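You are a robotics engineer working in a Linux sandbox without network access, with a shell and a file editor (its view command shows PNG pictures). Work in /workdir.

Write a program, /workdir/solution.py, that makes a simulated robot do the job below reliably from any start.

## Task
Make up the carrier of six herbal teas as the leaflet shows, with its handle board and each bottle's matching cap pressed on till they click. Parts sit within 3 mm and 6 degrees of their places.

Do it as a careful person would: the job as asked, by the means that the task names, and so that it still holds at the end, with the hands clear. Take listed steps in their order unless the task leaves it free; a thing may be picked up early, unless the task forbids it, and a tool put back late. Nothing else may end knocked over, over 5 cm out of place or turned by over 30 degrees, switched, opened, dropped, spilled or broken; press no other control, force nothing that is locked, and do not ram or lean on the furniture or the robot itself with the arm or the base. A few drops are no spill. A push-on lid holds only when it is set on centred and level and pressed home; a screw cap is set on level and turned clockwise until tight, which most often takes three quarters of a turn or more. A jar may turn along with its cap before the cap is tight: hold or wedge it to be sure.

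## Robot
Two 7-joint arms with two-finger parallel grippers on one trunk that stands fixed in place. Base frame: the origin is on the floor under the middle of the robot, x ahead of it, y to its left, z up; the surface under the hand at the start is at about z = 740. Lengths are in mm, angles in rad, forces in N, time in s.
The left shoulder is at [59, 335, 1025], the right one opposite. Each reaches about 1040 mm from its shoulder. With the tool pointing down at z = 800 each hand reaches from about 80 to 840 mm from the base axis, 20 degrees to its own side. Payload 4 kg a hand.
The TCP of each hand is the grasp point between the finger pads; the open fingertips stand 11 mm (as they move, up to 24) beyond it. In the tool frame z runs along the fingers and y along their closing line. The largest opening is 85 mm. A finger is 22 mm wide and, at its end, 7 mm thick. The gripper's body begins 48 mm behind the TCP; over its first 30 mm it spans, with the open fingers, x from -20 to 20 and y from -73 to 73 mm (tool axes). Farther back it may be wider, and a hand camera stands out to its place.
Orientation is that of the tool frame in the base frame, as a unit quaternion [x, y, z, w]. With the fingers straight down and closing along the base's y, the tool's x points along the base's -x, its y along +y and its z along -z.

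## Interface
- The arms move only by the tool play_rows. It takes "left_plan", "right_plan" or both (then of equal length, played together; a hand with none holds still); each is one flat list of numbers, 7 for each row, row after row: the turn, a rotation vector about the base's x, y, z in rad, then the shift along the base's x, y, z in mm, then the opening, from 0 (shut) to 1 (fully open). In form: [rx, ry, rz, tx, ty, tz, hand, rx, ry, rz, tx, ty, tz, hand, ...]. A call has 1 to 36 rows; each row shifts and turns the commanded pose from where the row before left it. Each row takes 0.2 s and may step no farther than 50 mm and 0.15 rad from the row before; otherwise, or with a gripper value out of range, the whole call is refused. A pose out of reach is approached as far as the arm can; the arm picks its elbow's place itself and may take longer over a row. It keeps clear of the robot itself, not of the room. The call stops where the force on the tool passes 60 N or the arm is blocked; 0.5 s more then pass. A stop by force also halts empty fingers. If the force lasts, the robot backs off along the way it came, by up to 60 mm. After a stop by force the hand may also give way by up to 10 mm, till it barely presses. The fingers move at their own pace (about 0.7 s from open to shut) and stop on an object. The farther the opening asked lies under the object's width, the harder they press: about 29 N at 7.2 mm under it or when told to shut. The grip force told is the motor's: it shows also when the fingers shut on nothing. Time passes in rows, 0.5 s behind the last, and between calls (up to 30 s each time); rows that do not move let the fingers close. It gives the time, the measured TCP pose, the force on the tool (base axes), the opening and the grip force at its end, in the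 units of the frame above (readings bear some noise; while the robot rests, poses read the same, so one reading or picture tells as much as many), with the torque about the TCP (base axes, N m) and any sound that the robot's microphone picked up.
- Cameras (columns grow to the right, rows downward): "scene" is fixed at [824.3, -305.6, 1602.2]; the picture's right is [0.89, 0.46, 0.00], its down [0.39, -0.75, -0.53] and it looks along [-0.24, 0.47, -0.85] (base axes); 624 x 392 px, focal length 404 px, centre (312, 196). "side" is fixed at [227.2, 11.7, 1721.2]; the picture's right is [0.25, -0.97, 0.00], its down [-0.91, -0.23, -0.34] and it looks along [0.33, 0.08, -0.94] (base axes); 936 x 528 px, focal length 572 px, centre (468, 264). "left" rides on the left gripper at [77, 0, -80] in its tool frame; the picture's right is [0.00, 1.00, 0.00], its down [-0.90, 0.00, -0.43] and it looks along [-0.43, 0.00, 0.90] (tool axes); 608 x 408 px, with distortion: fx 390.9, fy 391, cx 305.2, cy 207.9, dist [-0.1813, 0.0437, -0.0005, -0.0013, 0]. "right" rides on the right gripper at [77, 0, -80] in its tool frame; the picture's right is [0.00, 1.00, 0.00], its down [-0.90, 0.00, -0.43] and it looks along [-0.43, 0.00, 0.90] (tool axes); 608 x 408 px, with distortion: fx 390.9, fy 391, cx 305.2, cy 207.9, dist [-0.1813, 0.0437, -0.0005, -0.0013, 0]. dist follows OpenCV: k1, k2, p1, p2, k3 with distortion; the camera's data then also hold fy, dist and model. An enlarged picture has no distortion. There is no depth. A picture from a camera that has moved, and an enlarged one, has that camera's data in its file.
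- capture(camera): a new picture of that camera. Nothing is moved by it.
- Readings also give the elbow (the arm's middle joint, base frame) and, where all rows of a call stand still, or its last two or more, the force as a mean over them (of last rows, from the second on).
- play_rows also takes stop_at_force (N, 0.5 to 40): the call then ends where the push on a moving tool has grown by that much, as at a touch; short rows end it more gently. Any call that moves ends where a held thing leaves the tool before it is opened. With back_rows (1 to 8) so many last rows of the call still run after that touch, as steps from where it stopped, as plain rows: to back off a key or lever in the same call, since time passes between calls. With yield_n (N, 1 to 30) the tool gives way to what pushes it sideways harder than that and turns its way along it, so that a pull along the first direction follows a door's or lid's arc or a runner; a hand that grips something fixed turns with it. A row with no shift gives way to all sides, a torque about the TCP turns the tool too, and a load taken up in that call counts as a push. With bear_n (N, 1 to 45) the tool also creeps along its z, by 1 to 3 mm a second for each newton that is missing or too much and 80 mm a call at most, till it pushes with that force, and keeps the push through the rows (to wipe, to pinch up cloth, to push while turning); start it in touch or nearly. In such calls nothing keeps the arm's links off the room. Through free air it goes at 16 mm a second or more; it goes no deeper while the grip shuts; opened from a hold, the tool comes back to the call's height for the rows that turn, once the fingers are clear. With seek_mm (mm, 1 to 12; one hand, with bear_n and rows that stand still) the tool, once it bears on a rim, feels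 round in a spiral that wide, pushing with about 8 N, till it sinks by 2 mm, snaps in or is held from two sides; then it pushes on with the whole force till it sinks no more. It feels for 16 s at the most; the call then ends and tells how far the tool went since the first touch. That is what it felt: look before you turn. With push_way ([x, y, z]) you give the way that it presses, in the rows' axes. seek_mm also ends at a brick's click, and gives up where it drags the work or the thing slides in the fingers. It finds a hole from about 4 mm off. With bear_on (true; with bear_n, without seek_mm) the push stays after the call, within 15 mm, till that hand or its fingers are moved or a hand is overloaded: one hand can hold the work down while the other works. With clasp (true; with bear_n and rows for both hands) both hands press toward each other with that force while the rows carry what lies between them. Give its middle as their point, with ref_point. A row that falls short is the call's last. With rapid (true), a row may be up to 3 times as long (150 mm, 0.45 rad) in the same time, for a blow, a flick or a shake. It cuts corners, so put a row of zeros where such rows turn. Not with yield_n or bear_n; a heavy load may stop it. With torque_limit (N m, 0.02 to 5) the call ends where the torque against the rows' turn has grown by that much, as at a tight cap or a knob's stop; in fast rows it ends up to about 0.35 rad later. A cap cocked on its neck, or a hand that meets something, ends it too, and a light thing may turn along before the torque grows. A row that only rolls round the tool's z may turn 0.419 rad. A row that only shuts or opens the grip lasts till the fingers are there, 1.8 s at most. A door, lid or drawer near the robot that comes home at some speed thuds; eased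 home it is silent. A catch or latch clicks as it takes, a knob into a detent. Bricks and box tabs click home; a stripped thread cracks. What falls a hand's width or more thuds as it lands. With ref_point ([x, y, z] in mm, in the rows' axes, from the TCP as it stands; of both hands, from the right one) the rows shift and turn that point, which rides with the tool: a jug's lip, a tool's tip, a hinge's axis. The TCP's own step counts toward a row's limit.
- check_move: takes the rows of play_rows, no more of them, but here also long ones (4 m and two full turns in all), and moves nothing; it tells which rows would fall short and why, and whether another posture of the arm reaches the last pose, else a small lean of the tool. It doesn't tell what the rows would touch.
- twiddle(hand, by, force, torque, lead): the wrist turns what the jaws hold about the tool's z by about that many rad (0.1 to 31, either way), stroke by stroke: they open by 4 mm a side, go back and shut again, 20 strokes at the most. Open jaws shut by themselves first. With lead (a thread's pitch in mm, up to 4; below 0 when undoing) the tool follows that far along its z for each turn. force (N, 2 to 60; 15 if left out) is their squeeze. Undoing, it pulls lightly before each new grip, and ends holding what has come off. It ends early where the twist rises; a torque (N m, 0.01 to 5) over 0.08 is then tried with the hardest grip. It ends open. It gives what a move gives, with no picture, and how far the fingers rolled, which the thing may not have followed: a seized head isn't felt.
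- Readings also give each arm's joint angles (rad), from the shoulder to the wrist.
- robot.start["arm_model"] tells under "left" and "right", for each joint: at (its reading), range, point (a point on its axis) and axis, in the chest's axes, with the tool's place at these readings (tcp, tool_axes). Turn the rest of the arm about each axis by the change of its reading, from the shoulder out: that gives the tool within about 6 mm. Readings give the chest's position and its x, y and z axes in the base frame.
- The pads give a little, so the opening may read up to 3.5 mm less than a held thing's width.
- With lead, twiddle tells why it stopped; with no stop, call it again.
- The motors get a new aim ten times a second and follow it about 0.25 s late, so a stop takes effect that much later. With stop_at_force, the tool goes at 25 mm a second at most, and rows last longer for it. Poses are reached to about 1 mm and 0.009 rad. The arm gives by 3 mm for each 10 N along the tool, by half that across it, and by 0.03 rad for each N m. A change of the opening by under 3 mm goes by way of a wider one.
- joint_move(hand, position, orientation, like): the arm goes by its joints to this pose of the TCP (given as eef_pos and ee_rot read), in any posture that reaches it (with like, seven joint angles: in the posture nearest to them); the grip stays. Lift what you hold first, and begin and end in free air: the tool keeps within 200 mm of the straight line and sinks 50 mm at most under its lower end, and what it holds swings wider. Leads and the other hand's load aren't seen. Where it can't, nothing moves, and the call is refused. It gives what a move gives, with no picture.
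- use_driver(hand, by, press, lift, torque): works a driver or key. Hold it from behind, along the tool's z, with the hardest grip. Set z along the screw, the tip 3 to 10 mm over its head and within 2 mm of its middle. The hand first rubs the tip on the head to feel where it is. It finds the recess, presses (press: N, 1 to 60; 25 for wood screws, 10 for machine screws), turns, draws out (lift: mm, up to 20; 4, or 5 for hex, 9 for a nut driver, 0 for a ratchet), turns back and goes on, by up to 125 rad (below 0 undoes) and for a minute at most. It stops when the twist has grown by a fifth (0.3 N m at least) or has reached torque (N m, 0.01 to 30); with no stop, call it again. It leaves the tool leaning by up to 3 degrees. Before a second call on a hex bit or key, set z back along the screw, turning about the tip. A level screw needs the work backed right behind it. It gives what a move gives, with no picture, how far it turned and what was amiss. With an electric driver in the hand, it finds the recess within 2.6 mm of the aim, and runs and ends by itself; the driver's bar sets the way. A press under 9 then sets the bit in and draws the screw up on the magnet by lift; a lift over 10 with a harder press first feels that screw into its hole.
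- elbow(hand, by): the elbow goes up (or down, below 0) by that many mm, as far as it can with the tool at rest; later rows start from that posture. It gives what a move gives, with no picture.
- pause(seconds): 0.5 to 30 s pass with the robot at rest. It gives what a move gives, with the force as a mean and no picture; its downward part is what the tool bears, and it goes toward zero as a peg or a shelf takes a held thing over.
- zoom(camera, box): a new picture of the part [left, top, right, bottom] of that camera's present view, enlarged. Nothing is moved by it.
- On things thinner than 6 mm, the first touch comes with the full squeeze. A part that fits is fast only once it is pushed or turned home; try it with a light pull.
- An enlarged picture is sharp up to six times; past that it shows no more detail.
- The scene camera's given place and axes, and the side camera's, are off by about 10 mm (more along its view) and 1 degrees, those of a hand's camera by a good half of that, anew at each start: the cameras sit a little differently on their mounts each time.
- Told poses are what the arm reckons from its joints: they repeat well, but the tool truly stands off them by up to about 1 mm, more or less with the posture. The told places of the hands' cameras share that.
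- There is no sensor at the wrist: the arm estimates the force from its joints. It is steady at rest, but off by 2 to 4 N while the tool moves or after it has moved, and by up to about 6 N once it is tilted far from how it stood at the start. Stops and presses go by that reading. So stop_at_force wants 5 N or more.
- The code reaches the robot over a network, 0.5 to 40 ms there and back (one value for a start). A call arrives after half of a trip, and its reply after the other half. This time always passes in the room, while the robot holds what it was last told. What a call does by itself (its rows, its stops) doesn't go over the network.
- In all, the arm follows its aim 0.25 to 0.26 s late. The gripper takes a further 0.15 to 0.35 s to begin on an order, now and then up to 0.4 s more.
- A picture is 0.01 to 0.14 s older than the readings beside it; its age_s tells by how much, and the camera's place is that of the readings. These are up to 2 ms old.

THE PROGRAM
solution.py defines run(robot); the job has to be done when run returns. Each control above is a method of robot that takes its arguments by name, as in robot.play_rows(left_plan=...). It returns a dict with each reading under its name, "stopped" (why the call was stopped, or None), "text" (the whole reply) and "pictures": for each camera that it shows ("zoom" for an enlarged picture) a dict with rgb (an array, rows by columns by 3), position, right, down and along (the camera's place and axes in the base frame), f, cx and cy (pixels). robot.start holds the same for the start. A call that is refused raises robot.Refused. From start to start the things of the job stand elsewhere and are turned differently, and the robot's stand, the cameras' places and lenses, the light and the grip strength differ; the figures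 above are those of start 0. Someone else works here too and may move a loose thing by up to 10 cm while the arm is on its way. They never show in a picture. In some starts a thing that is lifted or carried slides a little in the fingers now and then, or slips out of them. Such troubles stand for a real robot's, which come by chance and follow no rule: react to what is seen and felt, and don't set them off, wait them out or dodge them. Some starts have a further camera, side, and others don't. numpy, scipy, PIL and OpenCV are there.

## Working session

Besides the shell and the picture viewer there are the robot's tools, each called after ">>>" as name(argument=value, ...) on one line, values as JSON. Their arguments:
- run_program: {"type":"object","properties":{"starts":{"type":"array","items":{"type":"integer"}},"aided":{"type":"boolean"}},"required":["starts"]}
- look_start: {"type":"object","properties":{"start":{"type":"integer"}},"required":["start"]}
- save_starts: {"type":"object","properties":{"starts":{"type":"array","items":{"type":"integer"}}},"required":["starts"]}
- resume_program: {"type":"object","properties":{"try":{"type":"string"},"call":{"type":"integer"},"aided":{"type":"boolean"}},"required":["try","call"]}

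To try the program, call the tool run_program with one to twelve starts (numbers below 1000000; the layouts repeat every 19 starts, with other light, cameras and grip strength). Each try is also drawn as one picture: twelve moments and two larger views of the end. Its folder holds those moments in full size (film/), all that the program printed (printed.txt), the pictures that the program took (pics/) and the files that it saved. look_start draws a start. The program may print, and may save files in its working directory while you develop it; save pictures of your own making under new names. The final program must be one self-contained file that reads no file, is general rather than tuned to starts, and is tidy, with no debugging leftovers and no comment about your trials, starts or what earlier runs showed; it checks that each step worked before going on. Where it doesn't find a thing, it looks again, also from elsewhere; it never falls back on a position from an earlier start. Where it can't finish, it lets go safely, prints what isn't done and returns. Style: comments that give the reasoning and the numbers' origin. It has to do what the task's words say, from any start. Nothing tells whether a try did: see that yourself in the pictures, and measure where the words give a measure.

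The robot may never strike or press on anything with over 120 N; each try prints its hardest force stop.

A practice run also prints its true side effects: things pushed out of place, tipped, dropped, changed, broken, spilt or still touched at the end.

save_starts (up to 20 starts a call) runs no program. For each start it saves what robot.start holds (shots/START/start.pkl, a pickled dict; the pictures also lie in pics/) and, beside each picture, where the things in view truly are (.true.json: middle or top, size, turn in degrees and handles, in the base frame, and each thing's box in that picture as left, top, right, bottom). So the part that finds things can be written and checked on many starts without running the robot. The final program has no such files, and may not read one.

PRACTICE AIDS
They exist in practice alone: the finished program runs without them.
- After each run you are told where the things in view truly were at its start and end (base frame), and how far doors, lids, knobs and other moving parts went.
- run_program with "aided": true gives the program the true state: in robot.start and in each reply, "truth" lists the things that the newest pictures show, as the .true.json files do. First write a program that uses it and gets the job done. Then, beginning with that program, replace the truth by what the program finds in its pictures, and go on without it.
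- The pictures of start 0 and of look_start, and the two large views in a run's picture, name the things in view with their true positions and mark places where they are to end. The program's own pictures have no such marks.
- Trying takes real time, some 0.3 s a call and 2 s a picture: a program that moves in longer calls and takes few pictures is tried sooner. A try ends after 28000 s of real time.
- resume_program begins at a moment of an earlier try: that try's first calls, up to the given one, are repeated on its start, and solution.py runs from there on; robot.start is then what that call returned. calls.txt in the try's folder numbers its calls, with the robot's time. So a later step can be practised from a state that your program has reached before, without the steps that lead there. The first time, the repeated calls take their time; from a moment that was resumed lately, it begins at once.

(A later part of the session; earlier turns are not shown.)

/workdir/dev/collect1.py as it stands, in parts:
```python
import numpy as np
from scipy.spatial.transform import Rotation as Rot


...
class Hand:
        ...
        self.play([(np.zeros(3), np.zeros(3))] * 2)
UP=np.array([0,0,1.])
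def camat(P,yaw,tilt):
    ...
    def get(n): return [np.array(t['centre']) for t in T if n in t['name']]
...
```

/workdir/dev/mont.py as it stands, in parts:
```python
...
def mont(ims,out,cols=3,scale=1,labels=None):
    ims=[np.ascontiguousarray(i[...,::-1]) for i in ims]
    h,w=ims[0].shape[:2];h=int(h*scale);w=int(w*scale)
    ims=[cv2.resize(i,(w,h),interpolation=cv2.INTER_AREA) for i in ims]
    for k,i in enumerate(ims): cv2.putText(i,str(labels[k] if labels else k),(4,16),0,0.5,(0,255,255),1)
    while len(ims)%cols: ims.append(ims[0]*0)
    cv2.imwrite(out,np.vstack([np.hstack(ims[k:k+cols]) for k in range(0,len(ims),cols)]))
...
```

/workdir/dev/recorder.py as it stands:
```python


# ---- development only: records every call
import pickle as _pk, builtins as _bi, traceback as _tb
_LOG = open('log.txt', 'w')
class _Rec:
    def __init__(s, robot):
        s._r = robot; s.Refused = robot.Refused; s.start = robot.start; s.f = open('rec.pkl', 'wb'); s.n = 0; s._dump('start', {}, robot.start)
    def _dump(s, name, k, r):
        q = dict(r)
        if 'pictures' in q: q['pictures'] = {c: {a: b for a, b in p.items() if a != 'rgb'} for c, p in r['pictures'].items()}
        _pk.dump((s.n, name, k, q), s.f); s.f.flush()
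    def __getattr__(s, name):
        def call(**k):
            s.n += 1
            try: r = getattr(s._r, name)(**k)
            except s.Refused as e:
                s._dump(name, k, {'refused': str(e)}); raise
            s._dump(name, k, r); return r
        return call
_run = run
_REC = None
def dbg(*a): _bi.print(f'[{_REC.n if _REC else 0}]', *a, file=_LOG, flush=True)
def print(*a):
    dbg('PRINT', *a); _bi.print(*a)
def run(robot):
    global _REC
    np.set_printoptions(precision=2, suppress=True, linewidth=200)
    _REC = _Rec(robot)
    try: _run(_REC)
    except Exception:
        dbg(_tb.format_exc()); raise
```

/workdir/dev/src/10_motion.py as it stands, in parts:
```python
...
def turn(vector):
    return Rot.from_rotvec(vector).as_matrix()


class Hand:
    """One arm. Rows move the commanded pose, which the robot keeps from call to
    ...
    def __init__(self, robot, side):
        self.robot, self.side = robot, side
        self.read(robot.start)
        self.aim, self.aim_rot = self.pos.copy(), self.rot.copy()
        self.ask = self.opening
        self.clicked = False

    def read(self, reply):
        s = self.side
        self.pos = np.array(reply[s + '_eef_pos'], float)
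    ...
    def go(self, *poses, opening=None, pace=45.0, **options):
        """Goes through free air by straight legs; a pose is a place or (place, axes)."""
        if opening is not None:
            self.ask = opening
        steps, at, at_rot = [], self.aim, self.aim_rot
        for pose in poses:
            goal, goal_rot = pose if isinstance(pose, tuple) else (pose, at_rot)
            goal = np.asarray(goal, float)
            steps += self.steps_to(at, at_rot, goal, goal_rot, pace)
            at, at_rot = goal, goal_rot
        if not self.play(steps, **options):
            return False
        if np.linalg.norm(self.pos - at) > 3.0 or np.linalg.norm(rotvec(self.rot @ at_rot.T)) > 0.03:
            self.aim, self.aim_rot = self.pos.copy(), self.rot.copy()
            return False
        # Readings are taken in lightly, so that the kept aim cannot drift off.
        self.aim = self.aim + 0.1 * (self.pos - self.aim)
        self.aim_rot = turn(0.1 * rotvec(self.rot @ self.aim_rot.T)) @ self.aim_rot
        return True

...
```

>>> run_program(starts=[22,23,24,25,27,28,29,30,33,35,36,37], aided=true)

```text
start 22: the program ran to its end; ended at 54 s after 46 calls; force stops 0; side effects: none; picture: runs/007_start22/film.png
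truly, at the start (base frame, mm): wooden bottle carrier middle [671.0, 121.0, 771.0], turned -102.0 degrees; short divider middle [749.0, -35.0, 777.0], turned 0.0 degrees; short divider middle [749.0, -75.0, 777.0], turned 0.0 degrees; yellow tea bottle middle [460.0, 211.0, 802.0], turned -3.0 degrees; yellow tea bottle middle [804.0, 373.0, 802.0], turned 43.0 degrees; red tea bottle middle [710.0, 314.0, 802.0], turned 27.0 degrees; red tea bottle middle [609.0, 375.0, 802.0], turned -5.0 degrees; green tea bottle middle [535.0, 173.0, 802.0], turned 19.0 degrees; green tea bottle middle [538.0, 290.0, 802.0], turned 15.0 degrees; handle board middle [749.0, -115.0, 829.0], turned 0.0 degrees; yellow bottle cap middle [467.0, 60.0, 747.0], turned 115.0 degrees; yellow bottle cap middle [436.0, -117.0, 747.0], turned 91.0 degrees; red bottle cap middle [410.0, -50.0, 747.0], turned 52.0 degrees; red bottle cap middle [546.0, -23.0, 747.0], turned 91.0 degrees; green bottle cap middle [514.0, -181.0, 747.0], turned 124.0 degrees; green bottle cap middle [588.0, -136.0, 747.0], turned 92.0 degrees
truly, at the end (base frame, mm): wooden bottle carrier middle [671.0, 121.0, 771.0], turned -102.0 degrees; short divider middle [749.0, -35.0, 777.0], turned 0.0 degrees; short divider middle [749.0, -75.0, 777.0], turned 0.0 degrees; yellow tea bottle middle [460.0, 211.0, 802.0], turned -3.0 degrees; yellow tea bottle middle [804.0, 373.0, 802.0], turned 43.0 degrees; red tea bottle middle [710.0, 314.0, 802.0], turned 27.0 degrees; red tea bottle middle [609.0, 375.0, 802.0], turned -5.0 degrees; green tea bottle middle [535.0, 173.0, 802.0], turned 19.0 degrees; green tea bottle middle [538.0, 290.0, 802.0], turned 15.0 degrees; handle board middle [749.0, -115.0,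 829.0], turned 0.0 degrees; yellow bottle cap middle [467.0, 60.0, 747.0], turned 115.0 degrees; yellow bottle cap middle [436.0, -117.0, 747.0], turned 91.0 degrees; red bottle cap middle [410.0, -50.0, 747.0], turned 52.0 degrees; red bottle cap middle [546.0, -23.0, 747.0], turned 91.0 degrees; green bottle cap middle [514.0, -181.0, 747.0], turned 124.0 degrees; green bottle cap middle [588.0, -136.0, 747.0], turned 92.0 degrees

start 23: the program ran to its end; ended at 55 s after 43 calls; force stops 0; side effects: none; picture: runs/007_start23/film.png
truly, at the start (base frame, mm): wooden bottle carrier middle [631.0, 123.0, 771.0], turned -82.0 degrees; short divider middle [749.0, -35.0, 777.0], turned 0.0 degrees; short divider middle [749.0, -75.0, 777.0], turned 0.0 degrees; yellow tea bottle middle [470.0, 278.0, 802.0], turned -62.0 degrees; yellow tea bottle middle [727.0, 390.0, 802.0], turned 59.0 degrees; red tea bottle middle [703.0, 290.0, 802.0], turned 46.0 degrees; red tea bottle middle [642.0, 429.0, 802.0], turned 17.0 degrees; green tea bottle middle [571.0, 303.0, 802.0], turned 1.0 degrees; green tea bottle middle [450.0, 366.0, 802.0], turned -38.0 degrees; handle board middle [753.0, -115.0, 829.0], turned 0.0 degrees; yellow bottle cap middle [476.0, 48.0, 747.0], turned 77.0 degrees; yellow bottle cap middle [457.0, -190.0, 747.0], turned 105.0 degrees; red bottle cap middle [505.0, -89.0, 747.0], turned 97.0 degrees; red bottle cap middle [574.0, -27.0, 747.0], turned 73.0 degrees; green bottle cap middle [598.0, -167.0, 747.0], turned 81.0 degrees; green bottle cap middle [624.0, -105.0, 747.0], turned 79.0 degrees
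truly, at the end (base frame, mm): wooden bottle carrier middle [631.0, 123.0, 771.0], turned -82.0 degrees; short divider middle [749.0, -35.0, 777.0], turned 0.0 degrees; short divider middle [749.0, -75.0, 777.0], turned 0.0 degrees; yellow tea bottle middle [470.0, 278.0, 802.0], turned -62.0 degrees; yellow tea bottle middle [727.0, 390.0, 802.0], turned 59.0 degrees; red tea bottle middle [703.0, 290.0, 802.0], turned 46.0 degrees; red tea bottle middle [642.0, 429.0, 802.0], turned 17.0 degrees; green tea bottle middle [571.0, 303.0, 802.0], turned 1.0 degrees; green tea bottle middle [450.0, 366.0, 802.0], turned -38.0 degrees; handle board middle [753.0, -115.0, 829.0], turned 0.0 degrees; yellow bottle cap middle [476.0, 48.0, 747.0], turned 77.0 degrees; yellow bottle cap middle [457.0, -190.0, 747.0], turned 105.0 degrees; red bottle cap middle [505.0, -89.0, 747.0], turned 97.0 degrees; red bottle cap middle [574.0, -27.0, 747.0], turned 73.0 degrees; green bottle cap middle [598.0, -167.0, 747.0], turned 81.0 degrees; green bottle cap middle [624.0, -105.0, 747.0], turned 79.0 degrees

start 24: the program ran to its end; ended at 55 s after 46 calls; force stops 0; side effects: none; picture: runs/007_start24/film.png
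truly, at the start (base frame, mm): wooden bottle carrier middle [609.0, 114.0, 771.0], turned -101.0 degrees; short divider middle [749.0, -35.0, 777.0], turned 0.0 degrees; short divider middle [749.0, -75.0, 777.0], turned 0.0 degrees; yellow tea bottle middle [432.0, 223.0, 802.0], turned -28.0 degrees; yellow tea bottle middle [793.0, 385.0, 802.0], turned 47.0 degrees; red tea bottle middle [744.0, 226.0, 802.0], turned 40.0 degrees; red tea bottle middle [636.0, 423.0, 802.0], turned 20.0 degrees; green tea bottle middle [611.0, 275.0, 802.0], turned -21.0 degrees; green tea bottle middle [500.0, 323.0, 802.0], turned -30.0 degrees; handle board middle [749.0, -115.0, 829.0], turned 0.0 degrees; yellow bottle cap middle [483.0, 61.0, 747.0], turned 99.0 degrees; yellow bottle cap middle [449.0, -103.0, 747.0], turned 62.0 degrees; red bottle cap middle [599.0, -43.0, 747.0], turned 103.0 degrees; red bottle cap middle [448.0, -14.0, 747.0], turned 101.0 degrees; green bottle cap middle [515.0, -45.0, 747.0], turned 106.0 degrees; green bottle cap middle [607.0, -137.0, 747.0], turned 119.0 degrees
truly, at the end (base frame, mm): wooden bottle carrier middle [609.0, 114.0, 771.0], turned -101.0 degrees; short divider middle [749.0, -35.0, 777.0], turned 0.0 degrees; short divider middle [749.0, -75.0, 777.0], turned 0.0 degrees; yellow tea bottle middle [432.0, 223.0, 802.0], turned -28.0 degrees; yellow tea bottle middle [793.0, 385.0, 802.0], turned 47.0 degrees; red tea bottle middle [744.0, 226.0, 802.0], turned 40.0 degrees; red tea bottle middle [636.0, 423.0, 802.0], turned 20.0 degrees; green tea bottle middle [611.0, 275.0, 802.0], turned -21.0 degrees; green tea bottle middle [500.0, 323.0, 802.0], turned -30.0 degrees; handle board middle [749.0, -115.0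, 829.0], turned 0.0 degrees; yellow bottle cap middle [483.0, 61.0, 747.0], turned 99.0 degrees; yellow bottle cap middle [449.0, -103.0, 747.0], turned 62.0 degrees; red bottle cap middle [599.0, -43.0, 747.0], turned 103.0 degrees; red bottle cap middle [448.0, -14.0, 747.0], turned 101.0 degrees; green bottle cap middle [515.0, -45.0, 747.0], turned 106.0 degrees; green bottle cap middle [607.0, -137.0, 747.0], turned 119.0 degrees

start 25: the program ran to its end; ended at 54 s after 46 calls; force stops 0; side effects: none; picture: runs/007_start25/film.png
truly, at the start (base frame, mm): wooden bottle carrier middle [685.0, 117.0, 771.0], turned -98.0 degrees; short divider middle [749.0, -35.0, 777.0], turned 0.0 degrees; short divider middle [749.0, -75.0, 777.0], turned 0.0 degrees; yellow tea bottle middle [452.0, 230.0, 802.0], turned -73.0 degrees; yellow tea bottle middle [725.0, 406.0, 802.0], turned 51.0 degrees; red tea bottle middle [723.0, 289.0, 802.0], turned 39.0 degrees; red tea bottle middle [629.0, 420.0, 802.0], turned 48.0 degrees; green tea bottle middle [549.0, 247.0, 802.0], turned -16.0 degrees; green tea bottle middle [470.0, 361.0, 802.0], turned -40.0 degrees; handle board middle [749.0, -115.0, 829.0], turned 0.0 degrees; yellow bottle cap middle [647.0, -39.0, 747.0], turned 97.0 degrees; yellow bottle cap middle [420.0, -42.0, 747.0], turned 111.0 degrees; red bottle cap middle [517.0, -115.0, 747.0], turned 74.0 degrees; red bottle cap middle [547.0, 25.0, 747.0], turned 89.0 degrees; green bottle cap middle [688.0, -196.0, 747.0], turned 95.0 degrees; green bottle cap middle [613.0, -144.0, 747.0], turned 126.0 degrees
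truly, at the end (base frame, mm): wooden bottle carrier middle [685.0, 117.0, 771.0], turned -98.0 degrees; short divider middle [749.0, -35.0, 777.0], turned 0.0 degrees; short divider middle [749.0, -75.0, 777.0], turned 0.0 degrees; yellow tea bottle middle [452.0, 230.0, 802.0], turned -73.0 degrees; yellow tea bottle middle [725.0, 406.0, 802.0], turned 51.0 degrees; red tea bottle middle [723.0, 289.0, 802.0], turned 39.0 degrees; red tea bottle middle [629.0, 420.0, 802.0], turned 48.0 degrees; green tea bottle middle [549.0, 247.0, 802.0], turned -16.0 degrees; green tea bottle middle [470.0, 361.0, 802.0], turned -40.0 degrees; handle board middle [749.0, -115.0, 829.0], turned 0.0 degrees; yellow bottle cap middle [647.0, -39.0, 747.0], turned 97.0 degrees; yellow bottle cap middle [420.0, -42.0, 747.0], turned 111.0 degrees; red bottle cap middle [517.0, -115.0, 747.0], turned 74.0 degrees; red bottle cap middle [547.0, 25.0, 747.0], turned 89.0 degrees; green bottle cap middle [688.0, -196.0, 747.0], turned 95.0 degrees; green bottle cap middle [613.0, -144.0, 747.0], turned 126.0 degrees

start 27: the program ran to its end; ended at 56 s after 46 calls; force stops 0; side effects: none; picture: runs/007_start27/film.png
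truly, at the start (base frame, mm): wooden bottle carrier middle [619.0, 126.0, 771.0], turned -93.0 degrees; short divider middle [749.0, -35.0, 777.0], turned 0.0 degrees; short divider middle [749.0, -75.0, 777.0], turned 0.0 degrees; yellow tea bottle middle [486.0, 240.0, 802.0], turned -45.0 degrees; yellow tea bottle middle [745.0, 408.0, 802.0], turned 48.0 degrees; red tea bottle middle [765.0, 174.0, 802.0], turned 44.0 degrees; red tea bottle middle [639.0, 400.0, 802.0], turned 30.0 degrees; green tea bottle middle [709.0, 297.0, 802.0], turned 23.0 degrees; green tea bottle middle [515.0, 334.0, 802.0], turned -7.0 degrees; handle board middle [749.0, -115.0, 829.0], turned 0.0 degrees; yellow bottle cap middle [650.0, -69.0, 747.0], turned 122.0 degrees; yellow bottle cap middle [426.0, -73.0, 747.0], turned 52.0 degrees; red bottle cap middle [426.0, 20.0, 747.0], turned 57.0 degrees; red bottle cap middle [439.0, 86.0, 747.0], turned 92.0 degrees; green bottle cap middle [517.0, -196.0, 747.0], turned 74.0 degrees; green bottle cap middle [493.0, -56.0, 747.0], turned 108.0 degrees
truly, at the end (base frame, mm): wooden bottle carrier middle [619.0, 126.0, 771.0], turned -93.0 degrees; short divider middle [749.0, -35.0, 777.0], turned 0.0 degrees; short divider middle [749.0, -75.0, 777.0], turned 0.0 degrees; yellow tea bottle middle [486.0, 240.0, 802.0], turned -45.0 degrees; yellow tea bottle middle [745.0, 408.0, 802.0], turned 48.0 degrees; red tea bottle middle [765.0, 174.0, 802.0], turned 44.0 degrees; red tea bottle middle [639.0, 400.0, 802.0], turned 30.0 degrees; green tea bottle middle [709.0, 297.0, 802.0], turned 23.0 degrees; green tea bottle middle [515.0, 334.0, 802.0], turned -7.0 degrees; handle board middle [749.0, -115.0, 829.0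], turned 0.0 degrees; yellow bottle cap middle [650.0, -69.0, 747.0], turned 122.0 degrees; yellow bottle cap middle [426.0, -73.0, 747.0], turned 52.0 degrees; red bottle cap middle [426.0, 20.0, 747.0], turned 57.0 degrees; red bottle cap middle [439.0, 86.0, 747.0], turned 92.0 degrees; green bottle cap middle [517.0, -196.0, 747.0], turned 74.0 degrees; green bottle cap middle [493.0, -56.0, 747.0], turned 108.0 degrees

start 28: the program ran to its end; ended at 55 s after 46 calls; force stops 0; side effects: none; picture: runs/007_start28/film.png
truly, at the start (base frame, mm): wooden bottle carrier middle [654.0, 121.0, 771.0], turned -102.0 degrees; short divider middle [749.0, -35.0, 777.0], turned 0.0 degrees; short divider middle [749.0, -75.0, 777.0], turned 0.0 degrees; yellow tea bottle middle [534.0, 288.0, 802.0], turned -62.0 degrees; yellow tea bottle middle [725.0, 415.0, 802.0], turned 64.0 degrees; red tea bottle middle [713.0, 333.0, 802.0], turned 13.0 degrees; red tea bottle middle [623.0, 366.0, 802.0], turned 32.0 degrees; green tea bottle middle [615.0, 283.0, 802.0], turned 0.0 degrees; green tea bottle middle [448.0, 353.0, 802.0], turned 1.0 degrees; handle board middle [749.0, -115.0, 829.0], turned 0.0 degrees; yellow bottle cap middle [631.0, -39.0, 747.0], turned 66.0 degrees; yellow bottle cap middle [435.0, -177.0, 747.0], turned 74.0 degrees; red bottle cap middle [439.0, -27.0, 747.0], turned 103.0 degrees; red bottle cap middle [531.0, -22.0, 747.0], turned 94.0 degrees; green bottle cap middle [522.0, -164.0, 747.0], turned 76.0 degrees; green bottle cap middle [614.0, -123.0, 747.0], turned 75.0 degrees
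truly, at the end (base frame, mm): wooden bottle carrier middle [654.0, 121.0, 771.0], turned -102.0 degrees; short divider middle [749.0, -35.0, 777.0], turned 0.0 degrees; short divider middle [749.0, -75.0, 777.0], turned 0.0 degrees; yellow tea bottle middle [534.0, 288.0, 802.0], turned -62.0 degrees; yellow tea bottle middle [725.0, 415.0, 802.0], turned 64.0 degrees; red tea bottle middle [713.0, 333.0, 802.0], turned 13.0 degrees; red tea bottle middle [623.0, 366.0, 802.0], turned 32.0 degrees; green tea bottle middle [615.0, 283.0, 802.0], turned 0.0 degrees; green tea bottle middle [448.0, 353.0, 802.0], turned 1.0 degrees; handle board middle [749.0, -115.0, 829.0], turned 0.0 degrees; yellow bottle cap middle [631.0, -39.0, 747.0], turned 66.0 degrees; yellow bottle cap middle [435.0, -177.0, 747.0], turned 74.0 degrees; red bottle cap middle [439.0, -27.0, 747.0], turned 103.0 degrees; red bottle cap middle [531.0, -22.0, 747.0], turned 94.0 degrees; green bottle cap middle [522.0, -164.0, 747.0], turned 76.0 degrees; green bottle cap middle [614.0, -123.0, 747.0], turned 75.0 degrees

start 29: the program ran to its end; ended at 53 s after 46 calls; force stops 0; side effects: none; picture: runs/007_start29/film.png
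truly, at the start (base frame, mm): wooden bottle carrier middle [698.0, 109.0, 771.0], turned -88.0 degrees; short divider middle [749.0, -35.0, 777.0], turned 0.0 degrees; short divider middle [749.0, -75.0, 777.0], turned 0.0 degrees; yellow tea bottle middle [452.0, 231.0, 802.0], turned -30.0 degrees; yellow tea bottle middle [741.0, 386.0, 802.0], turned 40.0 degrees; red tea bottle middle [738.0, 276.0, 802.0], turned 49.0 degrees; red tea bottle middle [616.0, 367.0, 802.0], turned 21.0 degrees; green tea bottle middle [539.0, 195.0, 802.0], turned 22.0 degrees; green tea bottle middle [439.0, 334.0, 802.0], turned -19.0 degrees; handle board middle [749.0, -115.0, 829.0], turned 0.0 degrees; yellow bottle cap middle [597.0, -40.0, 747.0], turned 100.0 degrees; yellow bottle cap middle [524.0, -155.0, 747.0], turned 88.0 degrees; red bottle cap middle [593.0, 18.0, 747.0], turned 94.0 degrees; red bottle cap middle [514.0, 31.0, 747.0], turned 67.0 degrees; green bottle cap middle [695.0, -167.0, 747.0], turned 125.0 degrees; green bottle cap middle [526.0, -42.0, 747.0], turned 77.0 degrees
truly, at the end (base frame, mm): wooden bottle carrier middle [698.0, 109.0, 771.0], turned -88.0 degrees; short divider middle [749.0, -35.0, 777.0], turned 0.0 degrees; short divider middle [749.0, -75.0, 777.0], turned 0.0 degrees; yellow tea bottle middle [452.0, 231.0, 802.0], turned -30.0 degrees; yellow tea bottle middle [741.0, 386.0, 802.0], turned 40.0 degrees; red tea bottle middle [738.0, 276.0, 802.0], turned 49.0 degrees; red tea bottle middle [616.0, 367.0, 802.0], turned 21.0 degrees; green tea bottle middle [539.0, 195.0, 802.0], turned 22.0 degrees; green tea bottle middle [439.0, 334.0, 802.0], turned -19.0 degrees; handle board middle [749.0, -115.0,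 829.0], turned 0.0 degrees; yellow bottle cap middle [597.0, -40.0, 747.0], turned 100.0 degrees; yellow bottle cap middle [524.0, -155.0, 747.0], turned 88.0 degrees; red bottle cap middle [593.0, 18.0, 747.0], turned 94.0 degrees; red bottle cap middle [514.0, 31.0, 747.0], turned 67.0 degrees; green bottle cap middle [695.0, -167.0, 747.0], turned 125.0 degrees; green bottle cap middle [526.0, -42.0, 747.0], turned 77.0 degrees

start 30: the program ran to its end; ended at 57 s after 46 calls; force stops 0; side effects: none; picture: runs/007_start30/film.png
truly, at the start (base frame, mm): wooden bottle carrier middle [678.0, 111.0, 771.0], turned -84.0 degrees; short divider middle [749.0, -35.0, 777.0], turned 0.0 degrees; short divider middle [749.0, -75.0, 777.0], turned 0.0 degrees; yellow tea bottle middle [541.0, 242.0, 802.0], turned -69.0 degrees; yellow tea bottle middle [743.0, 407.0, 802.0], turned 51.0 degrees; red tea bottle middle [718.0, 306.0, 802.0], turned 47.0 degrees; red tea bottle middle [666.0, 383.0, 802.0], turned 0.0 degrees; green tea bottle middle [633.0, 282.0, 802.0], turned -3.0 degrees; green tea bottle middle [576.0, 372.0, 802.0], turned 5.0 degrees; handle board middle [749.0, -115.0, 829.0], turned 0.0 degrees; yellow bottle cap middle [608.0, -43.0, 747.0], turned 79.0 degrees; yellow bottle cap middle [431.0, -168.0, 747.0], turned 61.0 degrees; red bottle cap middle [454.0, 14.0, 747.0], turned 108.0 degrees; red bottle cap middle [422.0, 87.0, 747.0], turned 63.0 degrees; green bottle cap middle [660.0, -178.0, 747.0], turned 56.0 degrees; green bottle cap middle [480.0, -77.0, 747.0], turned 117.0 degrees
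truly, at the end (base frame, mm): wooden bottle carrier middle [678.0, 111.0, 771.0], turned -84.0 degrees; short divider middle [749.0, -35.0, 777.0], turned 0.0 degrees; short divider middle [749.0, -75.0, 777.0], turned 0.0 degrees; yellow tea bottle middle [541.0, 242.0, 802.0], turned -69.0 degrees; yellow tea bottle middle [743.0, 407.0, 802.0], turned 51.0 degrees; red tea bottle middle [718.0, 306.0, 802.0], turned 47.0 degrees; red tea bottle middle [666.0, 383.0, 802.0], turned 0.0 degrees; green tea bottle middle [633.0, 282.0, 802.0], turned -3.0 degrees; green tea bottle middle [576.0, 372.0, 802.0], turned 5.0 degrees; handle board middle [749.0, -115.0, 829.0], turned 0.0 degrees; yellow bottle cap middle [608.0, -43.0, 747.0], turned 79.0 degrees; yellow bottle cap middle [431.0, -168.0, 747.0], turned 61.0 degrees; red bottle cap middle [454.0, 14.0, 747.0], turned 108.0 degrees; red bottle cap middle [422.0, 87.0, 747.0], turned 63.0 degrees; green bottle cap middle [660.0, -178.0, 747.0], turned 56.0 degrees; green bottle cap middle [480.0, -77.0, 747.0], turned 117.0 degrees

start 33: the program ran to its end; ended at 50 s after 43 calls; force stops 0; side effects: none; picture: runs/007_start33/film.png
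truly, at the start (base frame, mm): wooden bottle carrier middle [685.0, 113.0, 771.0], turned -87.0 degrees; short divider middle [749.0, -35.0, 777.0], turned 0.0 degrees; short divider middle [749.0, -75.0, 777.0], turned 0.0 degrees; yellow tea bottle middle [412.0, 182.0, 802.0], turned -24.0 degrees; yellow tea bottle middle [719.0, 412.0, 802.0], turned 33.0 degrees; red tea bottle middle [710.0, 326.0, 802.0], turned 34.0 degrees; red tea bottle middle [618.0, 388.0, 802.0], turned 6.0 degrees; green tea bottle middle [543.0, 167.0, 802.0], turned 34.0 degrees; green tea bottle middle [517.0, 298.0, 802.0], turned -6.0 degrees; handle board middle [749.0, -115.0, 829.0], turned 0.0 degrees; yellow bottle cap middle [571.0, 76.0, 747.0], turned 57.0 degrees; yellow bottle cap middle [416.0, -120.0, 747.0], turned 63.0 degrees; red bottle cap middle [414.0, -39.0, 747.0], turned 68.0 degrees; red bottle cap middle [501.0, -81.0, 747.0], turned 65.0 degrees; green bottle cap middle [637.0, -187.0, 747.0], turned 108.0 degrees; green bottle cap middle [636.0, -68.0, 747.0], turned 70.0 degrees
truly, at the end (base frame, mm): wooden bottle carrier middle [685.0, 113.0, 771.0], turned -87.0 degrees; short divider middle [749.0, -35.0, 777.0], turned 0.0 degrees; short divider middle [749.0, -75.0, 777.0], turned 0.0 degrees; yellow tea bottle middle [412.0, 182.0, 802.0], turned -24.0 degrees; yellow tea bottle middle [719.0, 412.0, 802.0], turned 33.0 degrees; red tea bottle middle [710.0, 326.0, 802.0], turned 34.0 degrees; red tea bottle middle [618.0, 388.0, 802.0], turned 6.0 degrees; green tea bottle middle [543.0, 167.0, 802.0], turned 34.0 degrees; green tea bottle middle [517.0, 298.0, 802.0], turned -6.0 degrees; handle board middle [749.0, -115.0, 829.0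], turned 0.0 degrees; yellow bottle cap middle [571.0, 76.0, 747.0], turned 57.0 degrees; yellow bottle cap middle [416.0, -120.0, 747.0], turned 63.0 degrees; red bottle cap middle [414.0, -39.0, 747.0], turned 68.0 degrees; red bottle cap middle [501.0, -81.0, 747.0], turned 65.0 degrees; green bottle cap middle [637.0, -187.0, 747.0], turned 108.0 degrees; green bottle cap middle [636.0, -68.0, 747.0], turned 70.0 degrees

start 35: the program ran to its end; ended at 58 s after 46 calls; force stops 0; side effects: none; picture: runs/007_start35/film.png
truly, at the start (base frame, mm): wooden bottle carrier middle [616.0, 120.0, 771.0], turned -84.0 degrees; short divider middle [749.0, -35.0, 777.0], turned 0.0 degrees; short divider middle [749.0, -75.0, 777.0], turned 0.0 degrees; yellow tea bottle middle [538.0, 296.0, 802.0], turned -16.0 degrees; yellow tea bottle middle [736.0, 383.0, 802.0], turned 26.0 degrees; red tea bottle middle [787.0, 241.0, 802.0], turned 10.0 degrees; red tea bottle middle [630.0, 386.0, 802.0], turned 6.0 degrees; green tea bottle middle [673.0, 293.0, 802.0], turned -3.0 degrees; green tea bottle middle [509.0, 385.0, 802.0], turned 11.0 degrees; handle board middle [749.0, -115.0, 829.0], turned 0.0 degrees; yellow bottle cap middle [482.0, 48.0, 747.0], turned 112.0 degrees; yellow bottle cap middle [475.0, -178.0, 747.0], turned 74.0 degrees; red bottle cap middle [385.0, -15.0, 747.0], turned 74.0 degrees; red bottle cap middle [520.0, -92.0, 747.0], turned 99.0 degrees; green bottle cap middle [707.0, -163.0, 747.0], turned 101.0 degrees; green bottle cap middle [482.0, -25.0, 747.0], turned 79.0 degrees
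truly, at the end (base frame, mm): wooden bottle carrier middle [616.0, 120.0, 771.0], turned -84.0 degrees; short divider middle [749.0, -35.0, 777.0], turned 0.0 degrees; short divider middle [749.0, -75.0, 777.0], turned 0.0 degrees; yellow tea bottle middle [538.0, 296.0, 802.0], turned -16.0 degrees; yellow tea bottle middle [736.0, 383.0, 802.0], turned 26.0 degrees; red tea bottle middle [787.0, 241.0, 802.0], turned 10.0 degrees; red tea bottle middle [630.0, 386.0, 802.0], turned 6.0 degrees; green tea bottle middle [673.0, 293.0, 802.0], turned -3.0 degrees; green tea bottle middle [509.0, 385.0, 802.0], turned 11.0 degrees; handle board middle [749.0, -115.0, 829.0], turned 0.0 degrees; yellow bottle cap middle [482.0, 48.0, 747.0], turned 112.0 degrees; yellow bottle cap middle [475.0, -178.0, 747.0], turned 74.0 degrees; red bottle cap middle [385.0, -15.0, 747.0], turned 74.0 degrees; red bottle cap middle [520.0, -92.0, 747.0], turned 99.0 degrees; green bottle cap middle [707.0, -163.0, 747.0], turned 101.0 degrees; green bottle cap middle [482.0, -25.0, 747.0], turned 79.0 degrees

start 36: the program ran to its end; ended at 55 s after 46 calls; force stops 0; side effects: none; picture: runs/007_start36/film.png
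truly, at the start (base frame, mm): wooden bottle carrier middle [614.0, 106.0, 771.0], turned -87.0 degrees; short divider middle [749.0, -35.0, 777.0], turned 0.0 degrees; short divider middle [749.0, -75.0, 777.0], turned 0.0 degrees; yellow tea bottle middle [468.0, 211.0, 802.0], turned -65.0 degrees; yellow tea bottle middle [745.0, 387.0, 802.0], turned 32.0 degrees; red tea bottle middle [735.0, 292.0, 802.0], turned 47.0 degrees; red tea bottle middle [656.0, 405.0, 802.0], turned 9.0 degrees; green tea bottle middle [624.0, 316.0, 802.0], turned -9.0 degrees; green tea bottle middle [400.0, 323.0, 802.0], turned -27.0 degrees; handle board middle [749.0, -115.0, 829.0], turned 0.0 degrees; yellow bottle cap middle [482.0, 79.0, 747.0], turned 81.0 degrees; yellow bottle cap middle [508.0, -203.0, 747.0], turned 67.0 degrees; red bottle cap middle [396.0, -48.0, 747.0], turned 103.0 degrees; red bottle cap middle [466.0, 10.0, 747.0], turned 68.0 degrees; green bottle cap middle [478.0, -114.0, 747.0], turned 122.0 degrees; green bottle cap middle [594.0, -72.0, 747.0], turned 94.0 degrees
truly, at the end (base frame, mm): wooden bottle carrier middle [614.0, 106.0, 771.0], turned -87.0 degrees; short divider middle [749.0, -35.0, 777.0], turned 0.0 degrees; short divider middle [749.0, -75.0, 777.0], turned 0.0 degrees; yellow tea bottle middle [468.0, 211.0, 802.0], turned -65.0 degrees; yellow tea bottle middle [745.0, 387.0, 802.0], turned 32.0 degrees; red tea bottle middle [735.0, 292.0, 802.0], turned 47.0 degrees; red tea bottle middle [656.0, 405.0, 802.0], turned 9.0 degrees; green tea bottle middle [624.0, 316.0, 802.0], turned -9.0 degrees; green tea bottle middle [400.0, 323.0, 802.0], turned -27.0 degrees; handle board middle [749.0, -115.0, 829.0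], turned 0.0 degrees; yellow bottle cap middle [482.0, 79.0, 747.0], turned 81.0 degrees; yellow bottle cap middle [508.0, -203.0, 747.0], turned 67.0 degrees; red bottle cap middle [396.0, -48.0, 747.0], turned 103.0 degrees; red bottle cap middle [466.0, 10.0, 747.0], turned 68.0 degrees; green bottle cap middle [478.0, -114.0, 747.0], turned 122.0 degrees; green bottle cap middle [594.0, -72.0, 747.0], turned 94.0 degrees

start 37: the program ran to its end; ended at 54 s after 46 calls; force stops 0; side effects: none; picture: runs/007_start37/film.png
truly, at the start (base frame, mm): wooden bottle carrier middle [654.0, 122.0, 771.0], turned -100.0 degrees; short divider middle [749.0, -35.0, 777.0], turned 0.0 degrees; short divider middle [749.0, -75.0, 777.0], turned 0.0 degrees; yellow tea bottle middle [507.0, 275.0, 802.0], turned -3.0 degrees; yellow tea bottle middle [712.0, 384.0, 802.0], turned 65.0 degrees; red tea bottle middle [719.0, 295.0, 802.0], turned 18.0 degrees; red tea bottle middle [616.0, 382.0, 802.0], turned 24.0 degrees; green tea bottle middle [618.0, 296.0, 802.0], turned 11.0 degrees; green tea bottle middle [467.0, 389.0, 802.0], turned 13.0 degrees; handle board middle [749.0, -115.0, 829.0], turned 0.0 degrees; yellow bottle cap middle [481.0, 82.0, 747.0], turned 62.0 degrees; yellow bottle cap middle [413.0, -49.0, 747.0], turned 89.0 degrees; red bottle cap middle [505.0, -135.0, 747.0], turned 90.0 degrees; red bottle cap middle [577.0, -21.0, 747.0], turned 84.0 degrees; green bottle cap middle [658.0, -191.0, 747.0], turned 104.0 degrees; green bottle cap middle [513.0, -56.0, 747.0], turned 124.0 degrees
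truly, at the end (base frame, mm): wooden bottle carrier middle [654.0, 122.0, 771.0], turned -100.0 degrees; short divider middle [749.0, -35.0, 777.0], turned 0.0 degrees; short divider middle [749.0, -75.0, 777.0], turned 0.0 degrees; yellow tea bottle middle [507.0, 275.0, 802.0], turned -3.0 degrees; yellow tea bottle middle [712.0, 384.0, 802.0], turned 65.0 degrees; red tea bottle middle [719.0, 295.0, 802.0], turned 18.0 degrees; red tea bottle middle [616.0, 382.0, 802.0], turned 24.0 degrees; green tea bottle middle [618.0, 296.0, 802.0], turned 11.0 degrees; green tea bottle middle [467.0, 389.0, 802.0], turned 13.0 degrees; handle board middle [749.0, -115.0, 829.0], turned 0.0 degrees; yellow bottle cap middle [481.0, 82.0, 747.0], turned 62.0 degrees; yellow bottle cap middle [413.0, -49.0, 747.0], turned 89.0 degrees; red bottle cap middle [505.0, -135.0, 747.0], turned 90.0 degrees; red bottle cap middle [577.0, -21.0, 747.0], turned 84.0 degrees; green bottle cap middle [658.0, -191.0, 747.0], turned 104.0 degrees; green bottle cap middle [513.0, -56.0, 747.0], turned 124.0 degrees
```

```bash
cd /workdir
cat > dev/load.py <<'EOF'
import pickle,cv2,glob,numpy as np
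def load(d):
    out=[];f=open(d+'/rec.pkl','rb')
    while True:
        try: n,name,k,r=pickle.load(f)
        except Exception: break
        for c,p in r.get('pictures',{}).items():
            im=cv2.imread(f'{d}/pics/{n:03d}_{c}.png')
            if im is not None: p['rgb']=np.ascontiguousarray(im[...,::-1])
        out.append((n,name,k,r))
    return out
EOF
grep -c False runs/007_*/log.txt | tr '\n' ' '; sed -n 1,14p runs/007_start22/log.txt; cd dev; python3 -c "
from load import *;from mont import mont
ims=[];lab=[]
for s in (22,28,36):
    R=load(f'../runs/007_start{s}')
    P=[(n,p['rgb']) for n,name,k,r in R if name=='capture' for c,p in r['pictures'].items()]
    for i in (2,5,6,7,len(P)-3): ims.append(P[i][1]);lab.append(f'{s}:{P[i][0]}')
mont(ims,'../v/m.png',5,0.62,lab)
"
```

```text
runs/007_start22/log.txt:0 runs/007_start23/log.txt:0 runs/007_start24/log.txt:0 runs/007_start25/log.txt:0 runs/007_start27/log.txt:0 runs/007_start28/log.txt:0 runs/007_start29/log.txt:0 runs/007_start30/log.txt:0 runs/007_start33/log.txt:0 runs/007_start35/log.txt:0 runs/007_start36/log.txt:0 runs/007_start37/log.txt:0 [1] right True [-0.45  0.09 -0.72] [-0.101, 0.333, -0.403, 1.545, 0.042, 1.262, 1.281]
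[3] right True [-0.48  0.27 -0.18] [0.487, 0.328, -0.101, 1.576, 0.208, 1.025, -0.67]
[5] right True [ 0.43  0.09 -0.41] [0.421, 0.55, -0.052, 1.21, 0.255, 1.005, -0.553]
[7] right True [-0.67  0.5   0.45] [-0.672, 0.801, -1.063, 1.445, 0.414, 0.744, 0.503]
[9] right True [-0.36  0.36 -0.18] [-0.881, 0.201, -0.866, 1.803, 0.171, 0.948, -0.033]
[10] left True [-0.54 -0.45  0.  ] [0.023, 0.391, -0.482, 1.473, 0.106, 1.281, 1.072]
[12] left True [-0.02 -0.81 -0.59] [-0.175, -0.035, -0.237, 1.998, 0.03, 0.738, -0.08]
[14] left True [ 0.43 -0.63 -0.32] [-0.091, 0.429, -0.201, 1.419, 0.152, 0.867, -0.145]
[16] left True [ 0.16 -0.63 -0.41] [0.405, 0.574, -0.15, 1.175, 0.346, 1.033, -0.637]
[18] left True [-0.38 -0.72 -0.23] [0.714, 0.897, -0.094, 0.559, 0.38, 1.374, -0.775]
[20] left True [-0.56 -0.63 -0.23] [0.909, 0.426, -0.079, 1.415, 0.449, 1.086, -1.141]
[22] left True [ 0.02 -0.54 -0.51] [0.443, 0.382, -0.119, 1.513, 0.124, 1.127, -0.595]
[25] left True [-0.29 -1.26  0.04] [0.429, 0.576, -0.019, 1.574, 0.339, 0.621, -0.682]
[27] left True [ 0.27  0.27 -0.09] [-0.101, 1.012, -0.168, 0.45, 0.134, 1.442, 0.026][ WARN:0@0.097] global loadsave.cpp:275 findDecoder imread_('../runs/007_start22/pics/004_right.png'): can't open/read file: check file path/integrity
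[ WARN:0@0.098] global loadsave.cpp:275 findDecoder imread_('../runs/007_start22/pics/006_right.png'): can't open/read file: check file path/integrity
[ WARN:0@0.098] global loadsave.cpp:275 findDecoder imread_('../runs/007_start22/pics/008_right.png'): can't open/read file: check file path/integrity
[ WARN:0@0.098] global loadsave.cpp:275 findDecoder imread_('../runs/007_start22/pics/011_left.png'): can't open/read file: check file path/integrity
[ WARN:0@0.111] global loadsave.cpp:275 findDecoder imread_('../runs/007_start22/pics/015_left.png'): can't open/read file: check file path/integrity
[ WARN:0@0.111] global loadsave.cpp:275 findDecoder imread_('../runs/007_start22/pics/017_left.png'): can't open/read file: check file path/integrity
[ WARN:0@0.112] global loadsave.cpp:275 findDecoder imread_('../runs/007_start22/pics/019_left.png'): can't open/read file: check file path/integrity
[ WARN:0@0.112] global loadsave.cpp:275 findDecoder imread_('../runs/007_start22/pics/021_left.png'): can't open/read file: check file path/integrity
[ WARN:0@0.125] global loadsave.cpp:275 findDecoder imread_('../runs/007_start22/pics/024_scene.png'): can't open/read file: check file path/integrity
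[ WARN:0@0.125] global loadsave.cpp:275 findDecoder imread_('../runs/007_start22/pics/026_left.png'): can't open/read file: check file path/integrity
[ WARN:0@0.125] global loadsave.cpp:275 findDecoder imread_('../runs/007_start22/pics/028_left.png'): can't open/read file: check file path/integrity
[ WARN:0@0.138] global loadsave.cpp:275 findDecoder imread_('../runs/007_start22/pics/033_left.png'): can't open/read file: check file path/integrity
[ WARN:0@0.138] global loadsave.cpp:275 findDecoder imread_('../runs/007_start22/pics/036_left.png'): can't open/read file: check file path/integrity
[ WARN:0@0.139] global loadsave.cpp:275 findDecoder imread_('../runs/007_start22/pics/039_left.png'): can't open/read file: check file path/integrity
[ WARN:0@0.139] global loadsave.cpp:275 findDecoder imread_('../runs/007_start22/pics/041_left.png'): can't open/read file: check file path/integrity
[ WARN:0@0.139] global loadsave.cpp:275 findDecoder imread_('../runs/007_start22/pics/044_right.png'): can't open/read file: check file path/integrity
[ WARN:0@0.140] global loadsave.cpp:275 findDecoder imread_('../runs/007_start22/pics/046_right.png'): can't open/read file: check file path/integrity
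Traceback (most recent call last):
  File "<string>", line 6, in <module>
    P=[(n,p['rgb']) for n,name,k,r in R if name=='capture' for c,p in r['pictures'].items()]
          ~^^^^^^^
KeyError: 'rgb'
```

View /workdir/v/m.png

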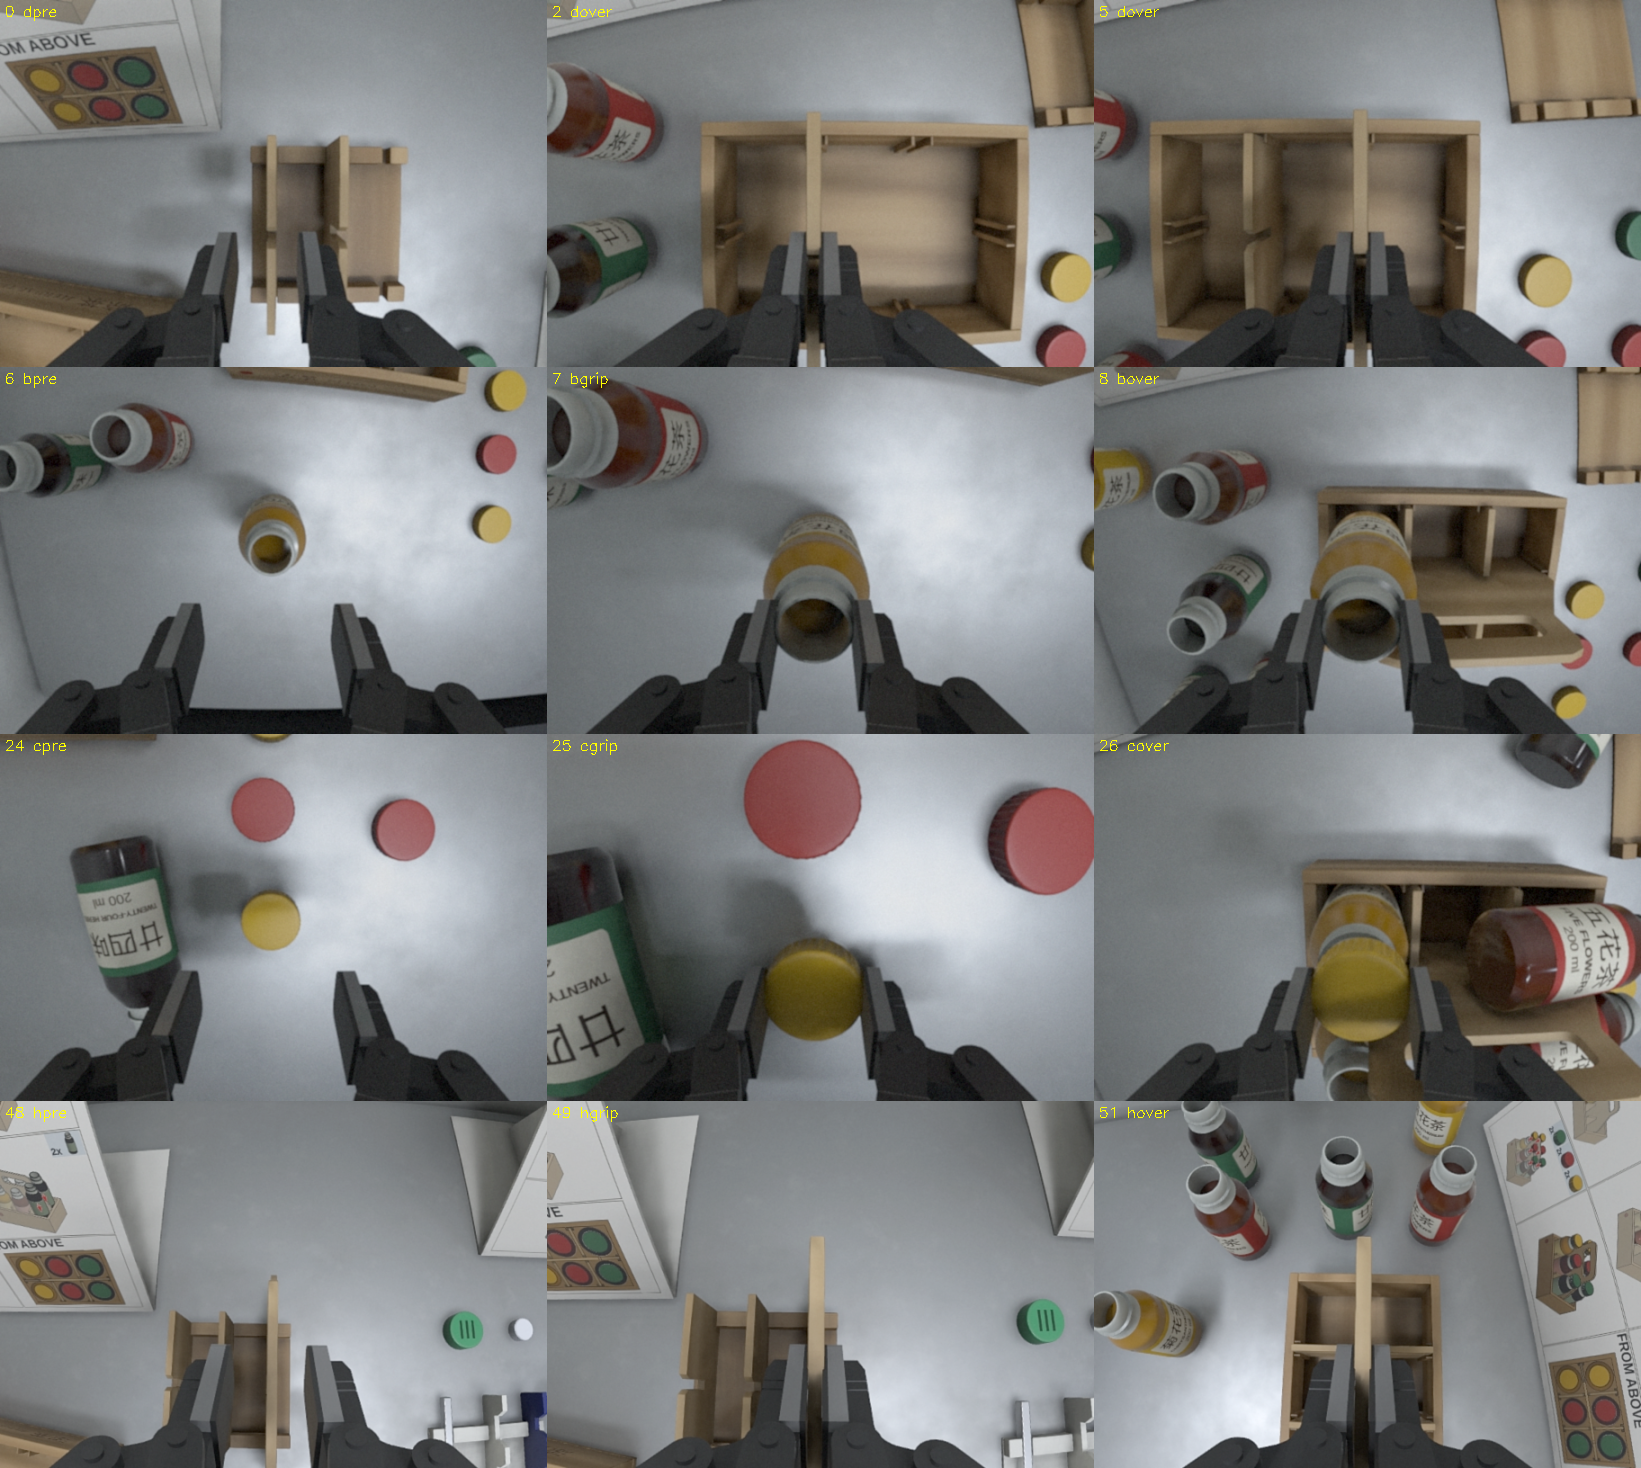

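```bash
cd /workdir; ls runs/007_start22/pics/*.png | xargs -n1 basename | tr '\n' ' '; python3 - <<'EOF'
s=open('dev/recorder.py').read()
s=s.replace("{c: {a: b for a, b in p.items() if a != 'rgb'} for c, p in r['pictures'].items()}","{c: {a: (b if a != 'rgb' else _cv.imencode('.png', b)[1].tobytes()) for a, b in p.items()} for c, p in r['pictures'].items()}")
s=s.replace("import pickle as _pk,","import cv2 as _cv, pickle as _pk,")
open('dev/recorder.py','w').write(s)
m=open('dev/src/10_motion.py').read()
m=m.replace("        self.clicked = False\n\n    def read","        self.clicked = False\n        self.moves = 0\n\n    def read")
m=m.replace("""        # Readings are taken in lightly, so that the kept aim cannot drift off.
        self.aim = self.aim + 0.1 * (self.pos - self.aim)
        self.aim_rot = turn(0.1 * rotvec""","""        # The kept aim began as one reading: a running mean of the later ones trues it.
        self.moves += 1
        share = max(0.12, 1.0 / (self.moves + 1))
        self.aim = self.aim + share * (self.pos - self.aim)
        self.aim_rot = turn(share * rotvec""")
m=m.replace("""                    self.aim, self.aim_rot = self.pos.copy(), self.rot.copy()
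                return False""","""                    self.aim, self.aim_rot = self.pos.copy(), self.rot.copy()
                self.moves = 1
                return False""")
open('dev/src/10_motion.py','w').write(m)
c=open('dev/collect1.py').read()
body=c[c.index('UP=np.array'):c.index('\n\n# ---- development only')]
open('solution.py','w').write("import numpy as np\nfrom scipy.spatial.transform import Rotation as Rot\n"+m+body+s)
EOF
cp solution.py dev/collect1.py; cat > dev/load.py <<'EOF'
import pickle,cv2,glob,numpy as np
def load(d):
    out=[];f=open(d+'/rec.pkl','rb')
    while True:
        try: n,name,k,r=pickle.load(f)
        except Exception: break
        for c,p in r.get('pictures',{}).items(): p['rgb']=cv2.imdecode(np.frombuffer(p['rgb'],np.uint8),1)
        out.append((n,name,k,r))
    return out
EOF
```

```text
000_left.png 000_right.png 000_scene.png 000_side.png 002_right.png 005_right.png 007_right.png 009_right.png 013_left.png 016_left.png 018_left.png 020_left.png 023_left.png 025_left.png 027_left.png 028_scene.png 030_left.png 032_left.png 035_left.png 038_left.png 042_left.png 046_left.png 048_left.png 052_right.png 054_right.png 
```

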